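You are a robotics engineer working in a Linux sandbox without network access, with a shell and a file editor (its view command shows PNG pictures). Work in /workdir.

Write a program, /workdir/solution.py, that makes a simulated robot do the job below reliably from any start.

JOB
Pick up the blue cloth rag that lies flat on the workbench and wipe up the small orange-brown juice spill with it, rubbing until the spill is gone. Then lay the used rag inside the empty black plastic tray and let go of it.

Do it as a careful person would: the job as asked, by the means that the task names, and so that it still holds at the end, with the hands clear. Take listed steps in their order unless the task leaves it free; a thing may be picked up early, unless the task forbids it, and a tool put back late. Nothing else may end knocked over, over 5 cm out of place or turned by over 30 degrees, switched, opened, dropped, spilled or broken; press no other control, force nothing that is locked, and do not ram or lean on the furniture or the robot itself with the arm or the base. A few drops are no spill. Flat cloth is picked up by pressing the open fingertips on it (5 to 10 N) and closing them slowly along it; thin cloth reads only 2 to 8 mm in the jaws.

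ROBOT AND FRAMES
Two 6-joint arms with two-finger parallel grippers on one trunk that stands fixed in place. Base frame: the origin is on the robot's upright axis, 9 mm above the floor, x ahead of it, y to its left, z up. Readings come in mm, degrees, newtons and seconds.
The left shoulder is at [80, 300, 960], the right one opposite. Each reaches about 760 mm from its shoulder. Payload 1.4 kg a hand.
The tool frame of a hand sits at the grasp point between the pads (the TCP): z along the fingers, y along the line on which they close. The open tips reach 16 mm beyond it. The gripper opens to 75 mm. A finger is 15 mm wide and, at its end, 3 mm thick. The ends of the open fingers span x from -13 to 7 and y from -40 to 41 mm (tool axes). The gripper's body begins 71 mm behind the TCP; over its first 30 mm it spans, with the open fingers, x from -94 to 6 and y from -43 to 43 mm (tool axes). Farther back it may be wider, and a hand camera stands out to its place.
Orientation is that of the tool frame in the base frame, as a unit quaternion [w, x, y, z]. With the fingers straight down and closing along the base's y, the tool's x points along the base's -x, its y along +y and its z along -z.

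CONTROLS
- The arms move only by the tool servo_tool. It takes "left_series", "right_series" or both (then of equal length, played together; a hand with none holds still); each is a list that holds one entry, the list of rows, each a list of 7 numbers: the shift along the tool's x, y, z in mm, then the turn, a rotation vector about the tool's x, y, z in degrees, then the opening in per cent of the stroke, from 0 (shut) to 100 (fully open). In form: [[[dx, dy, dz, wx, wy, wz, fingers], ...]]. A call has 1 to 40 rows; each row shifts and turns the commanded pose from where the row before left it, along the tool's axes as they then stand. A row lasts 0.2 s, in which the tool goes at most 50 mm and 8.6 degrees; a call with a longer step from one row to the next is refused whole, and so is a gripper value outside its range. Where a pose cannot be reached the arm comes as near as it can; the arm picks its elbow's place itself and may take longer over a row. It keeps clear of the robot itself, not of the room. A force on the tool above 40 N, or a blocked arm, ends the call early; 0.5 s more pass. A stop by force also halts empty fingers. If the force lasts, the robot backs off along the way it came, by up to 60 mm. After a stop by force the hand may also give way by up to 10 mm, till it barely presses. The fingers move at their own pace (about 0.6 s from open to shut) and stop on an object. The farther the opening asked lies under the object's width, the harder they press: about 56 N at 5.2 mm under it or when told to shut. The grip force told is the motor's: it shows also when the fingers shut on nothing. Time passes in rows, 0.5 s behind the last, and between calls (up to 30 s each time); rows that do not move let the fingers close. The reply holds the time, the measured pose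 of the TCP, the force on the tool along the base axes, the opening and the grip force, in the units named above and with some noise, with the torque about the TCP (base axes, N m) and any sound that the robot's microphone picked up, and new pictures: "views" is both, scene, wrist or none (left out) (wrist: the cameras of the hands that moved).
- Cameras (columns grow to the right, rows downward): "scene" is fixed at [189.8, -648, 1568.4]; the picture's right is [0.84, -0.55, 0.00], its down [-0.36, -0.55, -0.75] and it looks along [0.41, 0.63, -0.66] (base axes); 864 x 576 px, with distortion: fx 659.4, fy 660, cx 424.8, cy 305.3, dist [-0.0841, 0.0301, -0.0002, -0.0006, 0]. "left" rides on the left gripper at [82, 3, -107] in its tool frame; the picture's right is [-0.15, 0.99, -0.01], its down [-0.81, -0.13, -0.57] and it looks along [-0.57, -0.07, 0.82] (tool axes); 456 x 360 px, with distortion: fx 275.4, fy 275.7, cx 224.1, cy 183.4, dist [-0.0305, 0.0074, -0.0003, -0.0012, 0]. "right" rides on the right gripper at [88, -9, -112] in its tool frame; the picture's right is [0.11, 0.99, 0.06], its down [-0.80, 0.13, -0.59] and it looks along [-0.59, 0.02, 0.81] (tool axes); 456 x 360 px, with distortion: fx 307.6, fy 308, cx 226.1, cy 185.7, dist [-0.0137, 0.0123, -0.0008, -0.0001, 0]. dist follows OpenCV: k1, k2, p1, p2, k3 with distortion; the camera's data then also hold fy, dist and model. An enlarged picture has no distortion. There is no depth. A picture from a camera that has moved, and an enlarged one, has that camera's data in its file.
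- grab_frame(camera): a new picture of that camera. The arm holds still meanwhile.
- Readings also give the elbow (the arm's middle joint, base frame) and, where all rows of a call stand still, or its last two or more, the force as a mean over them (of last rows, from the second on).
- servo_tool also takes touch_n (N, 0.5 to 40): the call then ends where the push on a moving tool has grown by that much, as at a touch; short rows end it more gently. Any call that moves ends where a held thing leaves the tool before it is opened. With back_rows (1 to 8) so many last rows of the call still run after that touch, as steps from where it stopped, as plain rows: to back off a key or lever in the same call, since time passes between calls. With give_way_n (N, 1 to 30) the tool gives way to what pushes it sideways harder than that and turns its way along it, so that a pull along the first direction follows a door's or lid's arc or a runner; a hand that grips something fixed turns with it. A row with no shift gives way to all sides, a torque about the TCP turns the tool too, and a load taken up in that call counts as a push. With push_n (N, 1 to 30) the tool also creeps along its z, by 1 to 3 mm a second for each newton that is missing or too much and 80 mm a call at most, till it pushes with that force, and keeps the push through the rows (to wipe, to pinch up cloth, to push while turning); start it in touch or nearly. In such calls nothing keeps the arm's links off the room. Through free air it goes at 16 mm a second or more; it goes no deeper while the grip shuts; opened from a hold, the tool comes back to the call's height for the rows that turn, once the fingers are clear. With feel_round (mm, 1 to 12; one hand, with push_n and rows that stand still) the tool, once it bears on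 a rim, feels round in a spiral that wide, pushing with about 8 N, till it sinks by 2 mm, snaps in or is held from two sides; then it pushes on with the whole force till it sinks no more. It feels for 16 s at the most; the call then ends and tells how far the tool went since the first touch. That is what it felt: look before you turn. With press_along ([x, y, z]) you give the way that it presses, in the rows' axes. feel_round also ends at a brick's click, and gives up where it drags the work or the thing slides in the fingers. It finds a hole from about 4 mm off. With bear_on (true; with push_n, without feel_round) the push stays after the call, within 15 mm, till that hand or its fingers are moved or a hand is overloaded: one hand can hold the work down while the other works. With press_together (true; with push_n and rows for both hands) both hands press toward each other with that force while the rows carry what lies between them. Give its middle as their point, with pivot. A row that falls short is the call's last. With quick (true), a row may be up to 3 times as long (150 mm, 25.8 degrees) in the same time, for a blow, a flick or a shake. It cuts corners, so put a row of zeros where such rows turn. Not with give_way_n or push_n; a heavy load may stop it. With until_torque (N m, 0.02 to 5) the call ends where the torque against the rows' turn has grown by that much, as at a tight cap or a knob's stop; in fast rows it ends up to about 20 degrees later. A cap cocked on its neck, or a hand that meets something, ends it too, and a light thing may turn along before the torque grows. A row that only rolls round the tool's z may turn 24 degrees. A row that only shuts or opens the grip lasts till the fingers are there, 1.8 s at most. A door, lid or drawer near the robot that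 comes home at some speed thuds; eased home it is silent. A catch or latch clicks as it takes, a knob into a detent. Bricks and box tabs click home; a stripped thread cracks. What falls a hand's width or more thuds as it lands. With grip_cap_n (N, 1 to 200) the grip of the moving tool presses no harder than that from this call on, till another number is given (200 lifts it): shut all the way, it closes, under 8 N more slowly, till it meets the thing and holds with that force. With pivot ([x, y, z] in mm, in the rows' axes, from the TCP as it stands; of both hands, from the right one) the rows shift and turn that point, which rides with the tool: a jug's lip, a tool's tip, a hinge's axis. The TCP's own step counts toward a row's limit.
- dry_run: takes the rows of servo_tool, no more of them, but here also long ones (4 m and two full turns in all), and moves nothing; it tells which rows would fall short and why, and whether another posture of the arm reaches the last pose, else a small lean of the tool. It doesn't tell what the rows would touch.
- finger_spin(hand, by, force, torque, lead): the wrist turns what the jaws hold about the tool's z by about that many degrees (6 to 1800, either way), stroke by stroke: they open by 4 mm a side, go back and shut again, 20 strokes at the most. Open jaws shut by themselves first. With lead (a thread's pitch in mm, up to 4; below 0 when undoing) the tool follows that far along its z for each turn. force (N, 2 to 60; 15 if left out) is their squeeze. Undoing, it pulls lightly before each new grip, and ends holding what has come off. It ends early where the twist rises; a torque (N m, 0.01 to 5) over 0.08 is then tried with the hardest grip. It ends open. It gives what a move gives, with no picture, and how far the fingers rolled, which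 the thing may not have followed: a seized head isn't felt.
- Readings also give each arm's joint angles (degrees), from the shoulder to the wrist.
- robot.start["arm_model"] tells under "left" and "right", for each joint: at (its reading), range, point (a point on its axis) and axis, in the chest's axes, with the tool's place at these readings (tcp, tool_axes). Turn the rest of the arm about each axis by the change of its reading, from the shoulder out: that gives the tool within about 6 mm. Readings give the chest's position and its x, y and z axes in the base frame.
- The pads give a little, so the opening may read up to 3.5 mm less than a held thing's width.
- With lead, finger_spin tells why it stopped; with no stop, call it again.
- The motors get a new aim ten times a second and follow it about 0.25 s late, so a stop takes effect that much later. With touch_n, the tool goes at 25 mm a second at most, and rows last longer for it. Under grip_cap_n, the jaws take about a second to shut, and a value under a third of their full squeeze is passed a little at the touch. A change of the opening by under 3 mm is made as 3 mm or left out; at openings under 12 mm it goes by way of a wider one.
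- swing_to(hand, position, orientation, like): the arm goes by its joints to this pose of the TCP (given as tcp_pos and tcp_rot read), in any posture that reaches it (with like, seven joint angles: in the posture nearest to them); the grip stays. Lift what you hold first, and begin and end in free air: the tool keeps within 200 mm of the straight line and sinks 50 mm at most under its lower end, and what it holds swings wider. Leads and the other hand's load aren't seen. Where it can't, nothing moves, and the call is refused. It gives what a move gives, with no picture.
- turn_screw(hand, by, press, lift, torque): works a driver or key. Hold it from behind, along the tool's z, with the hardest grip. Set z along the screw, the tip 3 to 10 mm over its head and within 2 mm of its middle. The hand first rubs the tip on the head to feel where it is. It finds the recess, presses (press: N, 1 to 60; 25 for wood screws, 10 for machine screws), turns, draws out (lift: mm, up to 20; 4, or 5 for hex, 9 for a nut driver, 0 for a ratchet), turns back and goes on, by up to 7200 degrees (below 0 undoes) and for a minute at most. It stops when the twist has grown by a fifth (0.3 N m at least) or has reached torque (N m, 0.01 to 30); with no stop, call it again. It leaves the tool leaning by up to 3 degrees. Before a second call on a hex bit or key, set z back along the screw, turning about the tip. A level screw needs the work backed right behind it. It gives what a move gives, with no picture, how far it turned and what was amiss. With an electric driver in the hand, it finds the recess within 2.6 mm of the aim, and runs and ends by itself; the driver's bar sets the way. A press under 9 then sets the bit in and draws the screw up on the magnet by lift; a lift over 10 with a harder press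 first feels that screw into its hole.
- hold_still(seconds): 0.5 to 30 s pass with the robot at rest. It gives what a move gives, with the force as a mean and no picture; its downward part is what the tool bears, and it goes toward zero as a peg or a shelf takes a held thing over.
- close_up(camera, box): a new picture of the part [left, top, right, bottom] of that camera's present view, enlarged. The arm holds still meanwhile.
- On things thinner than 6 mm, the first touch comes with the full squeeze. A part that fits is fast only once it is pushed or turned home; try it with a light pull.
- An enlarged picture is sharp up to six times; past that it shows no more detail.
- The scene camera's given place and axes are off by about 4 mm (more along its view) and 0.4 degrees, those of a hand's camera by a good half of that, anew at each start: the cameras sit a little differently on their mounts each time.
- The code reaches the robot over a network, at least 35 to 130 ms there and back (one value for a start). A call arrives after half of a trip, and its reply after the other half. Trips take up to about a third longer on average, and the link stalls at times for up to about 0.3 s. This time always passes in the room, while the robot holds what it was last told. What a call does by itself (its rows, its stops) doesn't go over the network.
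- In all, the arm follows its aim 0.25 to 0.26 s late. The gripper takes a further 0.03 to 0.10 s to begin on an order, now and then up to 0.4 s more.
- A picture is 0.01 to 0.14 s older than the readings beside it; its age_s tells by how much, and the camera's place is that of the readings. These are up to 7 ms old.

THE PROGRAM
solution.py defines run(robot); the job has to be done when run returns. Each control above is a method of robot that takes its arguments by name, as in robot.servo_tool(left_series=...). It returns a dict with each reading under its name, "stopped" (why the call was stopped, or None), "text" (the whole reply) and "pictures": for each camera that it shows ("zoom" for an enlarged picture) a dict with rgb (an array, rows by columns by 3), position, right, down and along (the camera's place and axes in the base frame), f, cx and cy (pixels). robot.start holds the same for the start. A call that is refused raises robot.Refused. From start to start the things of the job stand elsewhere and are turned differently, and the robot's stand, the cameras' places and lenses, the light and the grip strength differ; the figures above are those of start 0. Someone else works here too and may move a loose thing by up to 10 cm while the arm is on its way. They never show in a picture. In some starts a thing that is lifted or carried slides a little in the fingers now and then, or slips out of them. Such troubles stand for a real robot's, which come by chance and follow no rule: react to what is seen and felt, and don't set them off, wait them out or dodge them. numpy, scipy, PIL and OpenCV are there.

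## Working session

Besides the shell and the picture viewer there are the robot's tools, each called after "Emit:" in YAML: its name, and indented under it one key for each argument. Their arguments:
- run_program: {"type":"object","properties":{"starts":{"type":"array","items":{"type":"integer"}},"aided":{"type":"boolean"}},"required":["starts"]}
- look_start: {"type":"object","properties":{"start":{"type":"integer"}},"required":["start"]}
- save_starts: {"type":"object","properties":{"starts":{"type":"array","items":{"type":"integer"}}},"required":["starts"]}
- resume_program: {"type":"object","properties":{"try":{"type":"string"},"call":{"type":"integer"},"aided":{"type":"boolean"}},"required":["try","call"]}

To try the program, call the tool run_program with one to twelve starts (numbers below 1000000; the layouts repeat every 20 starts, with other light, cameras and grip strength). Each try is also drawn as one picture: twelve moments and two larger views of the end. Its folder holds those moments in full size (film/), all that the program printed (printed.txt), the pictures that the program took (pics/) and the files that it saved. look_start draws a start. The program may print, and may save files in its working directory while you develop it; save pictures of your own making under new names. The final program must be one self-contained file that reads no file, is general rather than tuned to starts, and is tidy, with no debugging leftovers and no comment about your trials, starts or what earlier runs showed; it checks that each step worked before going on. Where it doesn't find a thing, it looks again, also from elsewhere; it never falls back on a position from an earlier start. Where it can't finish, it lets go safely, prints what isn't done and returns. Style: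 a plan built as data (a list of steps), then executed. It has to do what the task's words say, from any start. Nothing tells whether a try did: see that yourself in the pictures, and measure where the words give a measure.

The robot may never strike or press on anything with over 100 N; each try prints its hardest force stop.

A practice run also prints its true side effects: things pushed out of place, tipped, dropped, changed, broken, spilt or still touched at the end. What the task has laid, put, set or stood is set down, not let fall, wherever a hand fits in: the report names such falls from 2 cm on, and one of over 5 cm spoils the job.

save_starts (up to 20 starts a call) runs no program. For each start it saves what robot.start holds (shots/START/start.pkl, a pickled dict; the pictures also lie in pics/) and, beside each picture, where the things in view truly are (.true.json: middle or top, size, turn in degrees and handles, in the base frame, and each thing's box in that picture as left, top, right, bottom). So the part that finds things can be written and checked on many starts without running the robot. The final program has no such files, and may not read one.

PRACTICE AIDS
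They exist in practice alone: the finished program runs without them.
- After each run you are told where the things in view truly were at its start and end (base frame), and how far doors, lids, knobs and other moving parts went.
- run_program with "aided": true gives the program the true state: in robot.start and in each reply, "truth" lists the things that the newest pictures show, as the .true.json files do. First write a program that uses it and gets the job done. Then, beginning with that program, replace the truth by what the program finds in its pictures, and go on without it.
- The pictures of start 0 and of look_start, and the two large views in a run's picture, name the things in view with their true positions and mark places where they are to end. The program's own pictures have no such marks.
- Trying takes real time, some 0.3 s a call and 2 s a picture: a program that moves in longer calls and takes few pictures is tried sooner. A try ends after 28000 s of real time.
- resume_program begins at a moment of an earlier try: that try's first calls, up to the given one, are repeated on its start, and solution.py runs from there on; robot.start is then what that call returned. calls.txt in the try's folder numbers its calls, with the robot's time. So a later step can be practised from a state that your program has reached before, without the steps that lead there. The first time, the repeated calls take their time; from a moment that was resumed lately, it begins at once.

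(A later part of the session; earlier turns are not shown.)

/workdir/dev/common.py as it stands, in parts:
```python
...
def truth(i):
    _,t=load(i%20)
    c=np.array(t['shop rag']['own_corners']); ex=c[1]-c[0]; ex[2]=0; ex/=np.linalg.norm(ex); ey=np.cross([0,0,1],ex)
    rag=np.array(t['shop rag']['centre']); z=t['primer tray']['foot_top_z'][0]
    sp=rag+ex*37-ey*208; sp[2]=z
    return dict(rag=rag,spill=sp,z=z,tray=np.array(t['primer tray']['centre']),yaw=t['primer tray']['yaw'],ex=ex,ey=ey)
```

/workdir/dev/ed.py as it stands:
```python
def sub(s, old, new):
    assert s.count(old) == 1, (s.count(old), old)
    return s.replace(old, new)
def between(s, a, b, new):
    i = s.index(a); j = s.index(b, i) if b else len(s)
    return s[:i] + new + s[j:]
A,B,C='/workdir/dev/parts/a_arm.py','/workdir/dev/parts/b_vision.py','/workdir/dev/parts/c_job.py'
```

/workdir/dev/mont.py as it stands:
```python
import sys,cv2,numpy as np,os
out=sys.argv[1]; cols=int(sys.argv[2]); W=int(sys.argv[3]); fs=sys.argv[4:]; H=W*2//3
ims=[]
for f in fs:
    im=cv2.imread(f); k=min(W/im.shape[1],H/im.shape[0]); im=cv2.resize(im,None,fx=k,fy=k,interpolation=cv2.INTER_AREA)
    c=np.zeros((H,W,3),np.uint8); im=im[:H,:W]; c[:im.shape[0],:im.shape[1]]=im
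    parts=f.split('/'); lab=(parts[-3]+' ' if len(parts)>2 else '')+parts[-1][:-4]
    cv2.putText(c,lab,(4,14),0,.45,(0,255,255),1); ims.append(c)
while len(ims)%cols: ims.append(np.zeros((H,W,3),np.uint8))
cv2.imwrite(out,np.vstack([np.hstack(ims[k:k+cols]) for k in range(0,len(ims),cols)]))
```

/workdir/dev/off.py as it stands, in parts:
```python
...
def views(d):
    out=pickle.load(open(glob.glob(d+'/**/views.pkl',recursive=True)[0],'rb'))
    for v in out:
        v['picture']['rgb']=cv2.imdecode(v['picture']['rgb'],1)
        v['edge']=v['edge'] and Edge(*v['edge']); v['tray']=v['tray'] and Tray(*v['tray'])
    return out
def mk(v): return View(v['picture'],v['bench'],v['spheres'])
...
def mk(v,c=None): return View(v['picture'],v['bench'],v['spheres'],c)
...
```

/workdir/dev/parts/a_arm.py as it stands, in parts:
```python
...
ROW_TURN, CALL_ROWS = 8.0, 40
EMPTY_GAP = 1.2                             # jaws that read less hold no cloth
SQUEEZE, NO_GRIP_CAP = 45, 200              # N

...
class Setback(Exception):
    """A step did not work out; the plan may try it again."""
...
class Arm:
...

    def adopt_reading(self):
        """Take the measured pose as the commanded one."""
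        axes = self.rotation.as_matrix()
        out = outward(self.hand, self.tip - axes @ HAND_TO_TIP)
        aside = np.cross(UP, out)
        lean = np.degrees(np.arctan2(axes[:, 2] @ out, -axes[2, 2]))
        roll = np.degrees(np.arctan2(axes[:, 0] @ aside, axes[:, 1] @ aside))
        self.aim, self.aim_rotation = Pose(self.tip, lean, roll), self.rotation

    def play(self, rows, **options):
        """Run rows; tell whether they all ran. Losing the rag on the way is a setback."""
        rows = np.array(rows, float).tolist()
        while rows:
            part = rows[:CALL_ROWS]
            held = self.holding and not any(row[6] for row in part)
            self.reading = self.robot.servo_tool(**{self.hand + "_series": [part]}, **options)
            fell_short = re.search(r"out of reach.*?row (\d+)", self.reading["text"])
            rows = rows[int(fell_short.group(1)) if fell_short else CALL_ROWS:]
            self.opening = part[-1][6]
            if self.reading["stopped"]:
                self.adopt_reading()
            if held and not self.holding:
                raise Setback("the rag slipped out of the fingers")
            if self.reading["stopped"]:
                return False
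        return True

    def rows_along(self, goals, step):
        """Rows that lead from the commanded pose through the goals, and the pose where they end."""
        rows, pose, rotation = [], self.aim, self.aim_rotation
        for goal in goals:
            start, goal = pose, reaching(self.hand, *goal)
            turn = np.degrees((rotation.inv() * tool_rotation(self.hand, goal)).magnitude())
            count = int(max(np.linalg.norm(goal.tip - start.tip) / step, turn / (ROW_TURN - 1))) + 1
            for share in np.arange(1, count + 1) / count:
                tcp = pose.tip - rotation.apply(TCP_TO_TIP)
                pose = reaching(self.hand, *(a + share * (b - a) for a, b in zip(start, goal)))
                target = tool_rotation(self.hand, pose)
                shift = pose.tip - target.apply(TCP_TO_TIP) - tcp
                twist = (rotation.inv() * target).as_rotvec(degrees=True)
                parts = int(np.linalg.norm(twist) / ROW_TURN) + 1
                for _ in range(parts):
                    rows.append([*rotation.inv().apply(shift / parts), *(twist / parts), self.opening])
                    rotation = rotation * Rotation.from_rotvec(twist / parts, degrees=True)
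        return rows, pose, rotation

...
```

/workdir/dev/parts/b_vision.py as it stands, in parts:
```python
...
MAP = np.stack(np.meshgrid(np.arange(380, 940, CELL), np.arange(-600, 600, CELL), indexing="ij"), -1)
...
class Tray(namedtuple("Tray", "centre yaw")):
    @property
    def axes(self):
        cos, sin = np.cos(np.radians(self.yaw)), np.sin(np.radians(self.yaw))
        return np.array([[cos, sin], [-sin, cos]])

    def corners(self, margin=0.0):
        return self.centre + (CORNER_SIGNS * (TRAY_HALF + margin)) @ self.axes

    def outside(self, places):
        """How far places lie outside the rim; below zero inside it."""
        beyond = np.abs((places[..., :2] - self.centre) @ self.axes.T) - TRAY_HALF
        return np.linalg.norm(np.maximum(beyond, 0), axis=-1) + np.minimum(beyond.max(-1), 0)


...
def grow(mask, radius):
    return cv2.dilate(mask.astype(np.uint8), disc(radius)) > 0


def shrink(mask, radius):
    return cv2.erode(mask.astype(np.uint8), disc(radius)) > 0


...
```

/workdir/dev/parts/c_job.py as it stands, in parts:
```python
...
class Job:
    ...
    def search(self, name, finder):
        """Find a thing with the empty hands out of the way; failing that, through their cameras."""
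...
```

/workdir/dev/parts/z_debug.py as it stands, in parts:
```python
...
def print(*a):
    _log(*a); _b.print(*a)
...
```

View /workdir/dev/m.png

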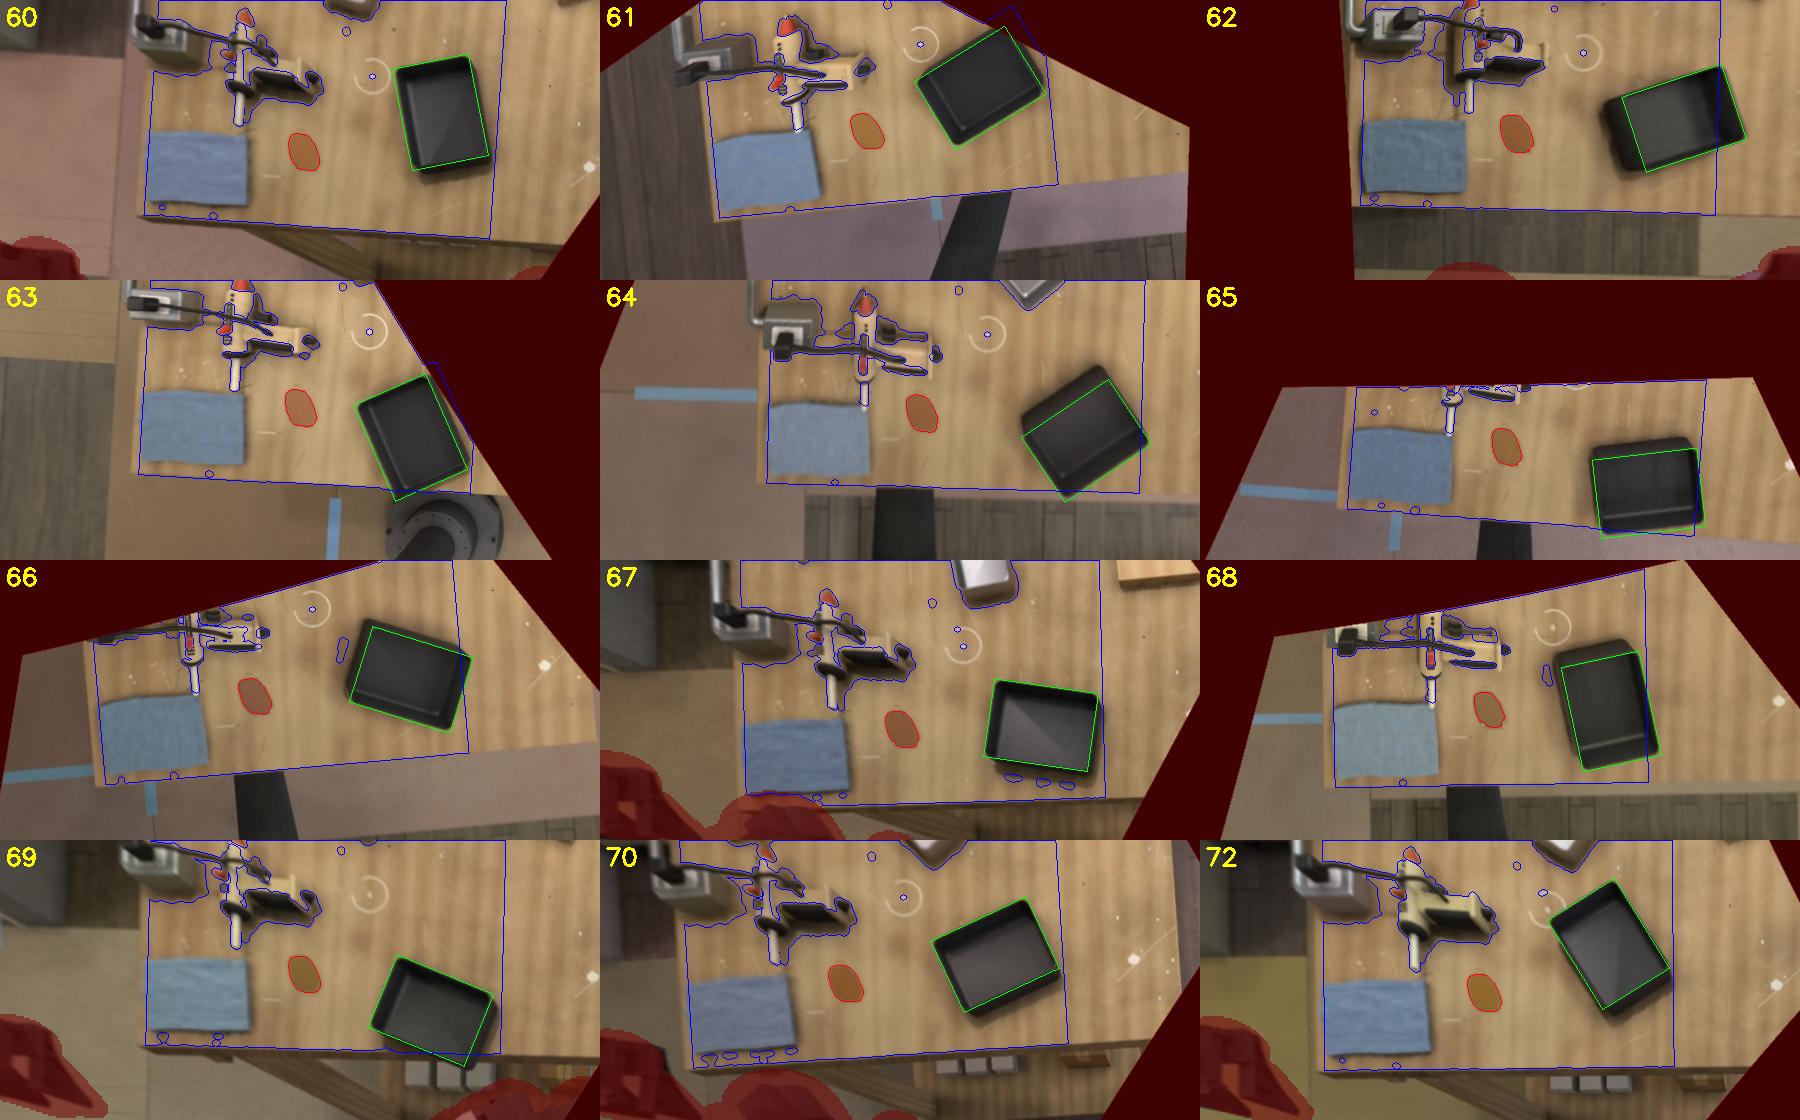

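```bash
cd /workdir; cat > dev/gun.py <<'EOF'
exec(open('dev/off.py').read())
# how far the glue gun shifted between the first and the last whole scene view
ims=[]
for d in sys.argv[1:]:
    vs=views(d); i=int(d.split('start')[1]); t=common.truth(i)
    last=[v for v in vs if v['who'].split('<')[1]=='search'][-1]; last['bench']=vs[0]['bench']=t['z']+20
    a,b=mk(vs[0]),mk(last)
    rel=MAP-t['spill'][:2]; u,w=rel@t['ex'][:2],rel@t['ey'][:2]
    m=shrink((u>60)&(u<260)&(w>-40)&(w<170)&a.seen&b.seen,3)&~grow(a.blue,8)
    W=np.eye(2,3,dtype=np.float32)
    try:
        cc,W=cv2.findTransformECC(a.light.astype(np.float32),b.light.astype(np.float32),W,cv2.MOTION_EUCLIDEAN,(3,100,1e-6),m.astype(np.uint8),3)
        c=np.array(np.nonzero(m))[::-1].mean(1); sh=(W@[*c,1]-c)*2
        print(d[5:],'cc %.3f shift %.1f mm turn %.1f'%(cc,np.linalg.norm(sh),np.degrees(W[1,0])))
    except cv2.error: print(d[5:],'no match')
EOF
python3 dev/gun.py runs/016_* runs/021_*; python3 dev/mont.py dev/m.png 3 600 runs/016_start10/film/04_* runs/016_start52/film/04_* runs/016_start21/film/04_* runs/021_start65/film/04_* runs/021_start66/film/04_* runs/021_start69/film/04_* runs/016_start9/film/04_* runs/016_start8/film/04_* runs/016_start5/film/04_*
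```

```text
016_start10 cc 1.000 shift 0.0 mm turn 0.0
016_start14 cc 1.000 shift 0.0 mm turn 0.0
016_start15 cc 1.000 shift 0.1 mm turn 0.0
016_start19 cc 0.999 shift 0.1 mm turn 0.0
016_start21 cc 1.000 shift 0.0 mm turn 0.0
016_start31 cc 1.000 shift 0.0 mm turn 0.0
016_start38 cc 0.999 shift 0.0 mm turn -0.0
016_start5 cc 1.000 shift 0.0 mm turn -0.0
016_start52 cc 1.000 shift 0.0 mm turn 0.0
016_start7 cc 0.999 shift 0.0 mm turn 0.0
016_start8 cc 0.999 shift 0.0 mm turn -0.0
016_start9 cc 1.000 shift 0.0 mm turn -0.0
021_start60 cc 1.000 shift 0.0 mm turn -0.0
021_start61 cc 0.377 shift 47.1 mm turn 3.7
021_start62 cc 0.999 shift 0.0 mm turn -0.0
021_start63 cc 1.000 shift 0.0 mm turn 0.0
021_start64 cc 0.998 shift 0.0 mm turn 0.0
021_start65 cc 0.999 shift 0.0 mm turn 0.0
021_start66 cc 1.000 shift 0.0 mm turn 0.0
021_start67 cc 0.999 shift 0.0 mm turn -0.0
021_start68 cc 1.000 shift 0.0 mm turn -0.0
021_start69 cc 1.000 shift 0.1 mm turn 0.0
021_start70 cc 1.000 shift 0.0 mm turn -0.0
021_start72 cc 1.000 shift 0.0 mm turn 0.0
```

View /workdir/dev/m.png

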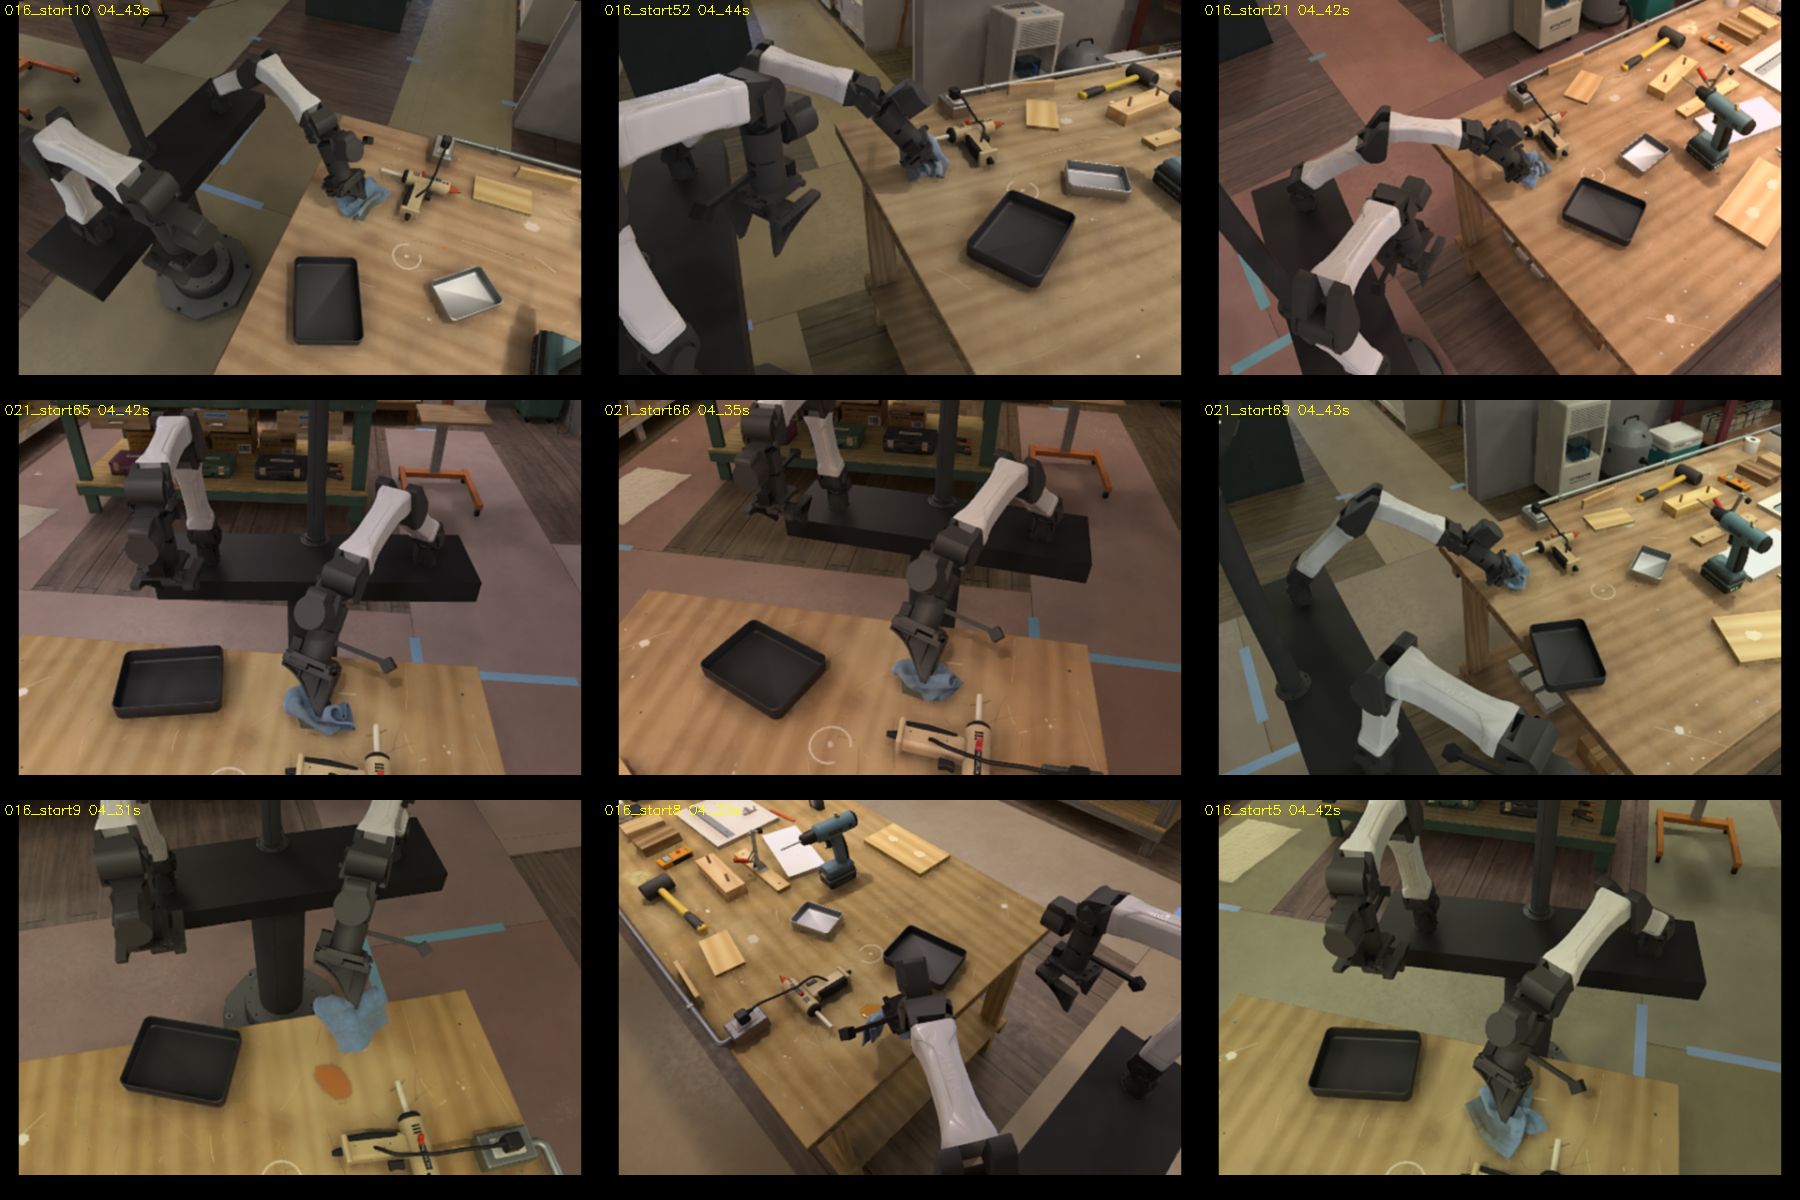

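```bash
cd /workdir; cat > /tmp/e4.py <<'EOF'
exec(open('dev/ed.py').read())
s=open(A).read()
s=sub(s,"EMPTY_GAP = 1.2                             # jaws that read less hold no cloth\n",
"""EMPTY_GAP = 0.4                             # jaws that read less hold no cloth
FOLD_GAP = 1.8                              # jaws that read less hold a single layer at most
""")
s=sub(s,'''    def adopt_reading(self):''','''    @property
    def holding_firmly(self):
        return self.holding and self.gap > FOLD_GAP

    def adopt_reading(self):''')
s=between(s,"    def play(self","    def rows_along",'''    def play(self, rows, **options):
        """Run rows; tell whether they all ran. Losing hold of the rag on the way is a setback."""
        rows = np.array(rows, float).tolist()
        while rows:
            part = rows[:CALL_ROWS]
            hold = (self.holding, self.holding_firmly)
            self.reading = self.robot.servo_tool(**{self.hand + "_series": [part]}, **options)
            fell_short = re.search(r"out of reach.*?row (\\d+)", self.reading["text"])
            rows = rows[int(fell_short.group(1)) if fell_short else CALL_ROWS:]
            self.opening = part[-1][6]
            if self.reading["stopped"]:
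                self.adopt_reading()
            if self.opening == 0 and (self.holding, self.holding_firmly) < hold:
                self.adopt_reading()
                raise Setback("the rag has slipped in the fingers")
            if self.reading["stopped"]:
                return False
        return True

''')
open(A,'w').write(s)
EOF
grep -n "adopt_reading" dev/parts/*.py; sed -n 1,40p runs/021_start62/log.txt | cut -c1-170
```

```text
dev/parts/a_arm.py:130:        self.adopt_reading()
dev/parts/a_arm.py:148:    def adopt_reading(self):
dev/parts/a_arm.py:168:                self.adopt_reading()
dev/parts/a_arm.py:206:            self.adopt_reading()
FAULT drop1
#1 t=2 l travel<rise<rest n=5 aim=[401. 297. 985.] 4/0 off=[-0.  0. -8.] F=[-5.  0. -3.] gap=75.1 gf=0.0
#2 t=3 l travel<swing<rest n=4 aim=[280. 300. 985.] 0/0 off=[ 3. -1. -3.] F=[ 3. -1.  2.] gap=75.1 gf=0.0
#3 t=4 r travel<rise<rest n=5 aim=[ 401. -300.  985.] 4/-0 off=[ 2.  1. -7.] F=[-1.  0. -4.] gap=75.1 gf=0.0
#4 t=6 r travel<swing<rest n=2 aim=[ 360. -300.  985.] 1/0 off=[ 5.  1. -1.] F=[ 6. -1.  2.] gap=75.1 gf=0.0
#5 VIEW 0 look<search<survey<_logsurvey
RAG [626.1 171.8] 28720.0
SURVEY spill [670.7 -33.5] 3988.0 tray [ 688.8 -313.3] 110 edge [ 1. -0.] 518.0
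#6 VIEW 1 look<search<locate_rag<locate_rag
RAG [626.1 171.8] 28756.0
#7 VIEW 2 look<search<locate_rag<locate_rag
RAG [626.1 171.8] 28732.0
#8 t=10 l travel<swing<pinch n=11 aim=[626. 171. 970.] 36/0 off=[-1.  3.  4.] F=[-13.   3.  -5.] gap=75.1 gf=0.1
#9 t=11 l pinch<take_rag<pick_up_rag n=3 aim=[626. 171. 911.] 30/0 off=[2. 2. 9.] F=[-14.   3.  -3.] gap=75.1 gf=0.1
#10 VIEW 3 look<pinch<take_rag<pick_up_rag
#11 t=13 l bear_down<pinch<take_rag n=7 aim=[610. 175. 851.] 23/0 off=[14. -1. 45.] F=[-4.  2.  8.] gap=74.8 gf=0.0
#12 VIEW 4 look<pinch<take_rag<pick_up_rag
#13 t=22 l gather<pinch<take_rag n=13 aim=[610. 175. 851.] 23/0 off=[19. -6. 45.] F=[ 4. -1. 10.] gap=7.1 gf=13.4
#14 t=22 l gather<pinch<take_rag n=2 aim=[610. 175. 851.] 23/0 off=[19. -6. 45.] F=[ 4. -0. 10.] gap=7.1 gf=13.3
#15 t=25 l travel<rise<pinch n=8 aim=[ 629.  169. 1030.] 44/0 off=[ -0.   3. -12.] F=[-8.  2. -5.] gap=7.1 gf=12.7
FIRED drop1
#19 t=31 l travel<lower_rag<lower_rag n=14 aim=[ 585.   21. 1030.] 48/80 off=[ 0.  1. -9.] F=[10. -5.  3.] gap=0.0 gf=39.4
Setback while trying to wipe up the spill: the rag slipped out of the fingers
#20 t=36 l travel<swing<rest n=21 aim=[280. 300. 985.] 0/0 off=[ 2. -1. -2.] F=[2. 0. 2.] gap=0.0 gf=39.2
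#21 VIEW 5 look<search<locate_rag<locate_rag
RAG [572.   50.9] 14524.0
#21 TRAY [ 688.8 -313.3] 110 -> [ 687.6 -299.7] 109 locate_rag<locate_rag
#22 VIEW 6 look<search<locate_rag<locate_rag
RAG [572.  51.] 14516.0
#23 t=40 l travel<swing<pinch n=11 aim=[567.  54. 980.] 34/0 off=[ 2. -0.  4.] F=[ 2. -1. -0.] gap=75.1 gf=0.1
#24 t=41 l pinch<take_rag<pick_up_rag n=3 aim=[567.  54. 930.] 28/0 off=[1. 0. 6.] F=[ 5. -2.  2.] gap=75.1 gf=0.1
#25 VIEW 7 look<pinch<take_rag<pick_up_rag
#26 t=43 l bear_down<pinch<take_rag n=7 aim=[552.  61. 870.] 21/0 off=[ 7. -4. 27.] F=[-12.   6.   2.] gap=75.1 gf=0.1
#27 t=44 l bear_down<pinch<take_rag n=2 aim=[552.  61. 856.] 21/0 off=[ 8. -4. 39.] F=[ 4. -2. 11.] gap=75.1 gf=0.2
#28 VIEW 8 look<pinch<take_rag<pick_up_rag
#29 t=49 l gather<pinch<take_rag n=13 aim=[552.  61. 856.] 21/0 off=[17.  0. 40.] F=[-4.  3.  7.] gap=8.2 gf=46.8
#30 t=50 l gather<pinch<take_rag n=2 aim=[552.  61. 856.] 21/0 off=[17.  0. 40.] F=[-3.  2.  8.] gap=8.2 gf=46.8
#31 t=52 l travel<rise<pinch n=7 aim=[ 569.   62. 1030.] 40/0 off=[ -0.  -0. -13.] F=[-4.  2. -4.] gap=8.2 gf=46.0
#32 t=55 l travel<lower_rag<lower_rag n=13 aim=[ 585.   21. 1030.] 48/80 off=[ 0.  4. -9.] F=[ 7. -4.  2.] gap=7.8 gf=44.7
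#33 t=57 l lower_rag<lower_rag<rub n=10 aim=[616.   4. 900.] 48/80 off=[-1.  1.  9.] F=[-2.  0.  2.] gap=7.8 gf=45.4
```

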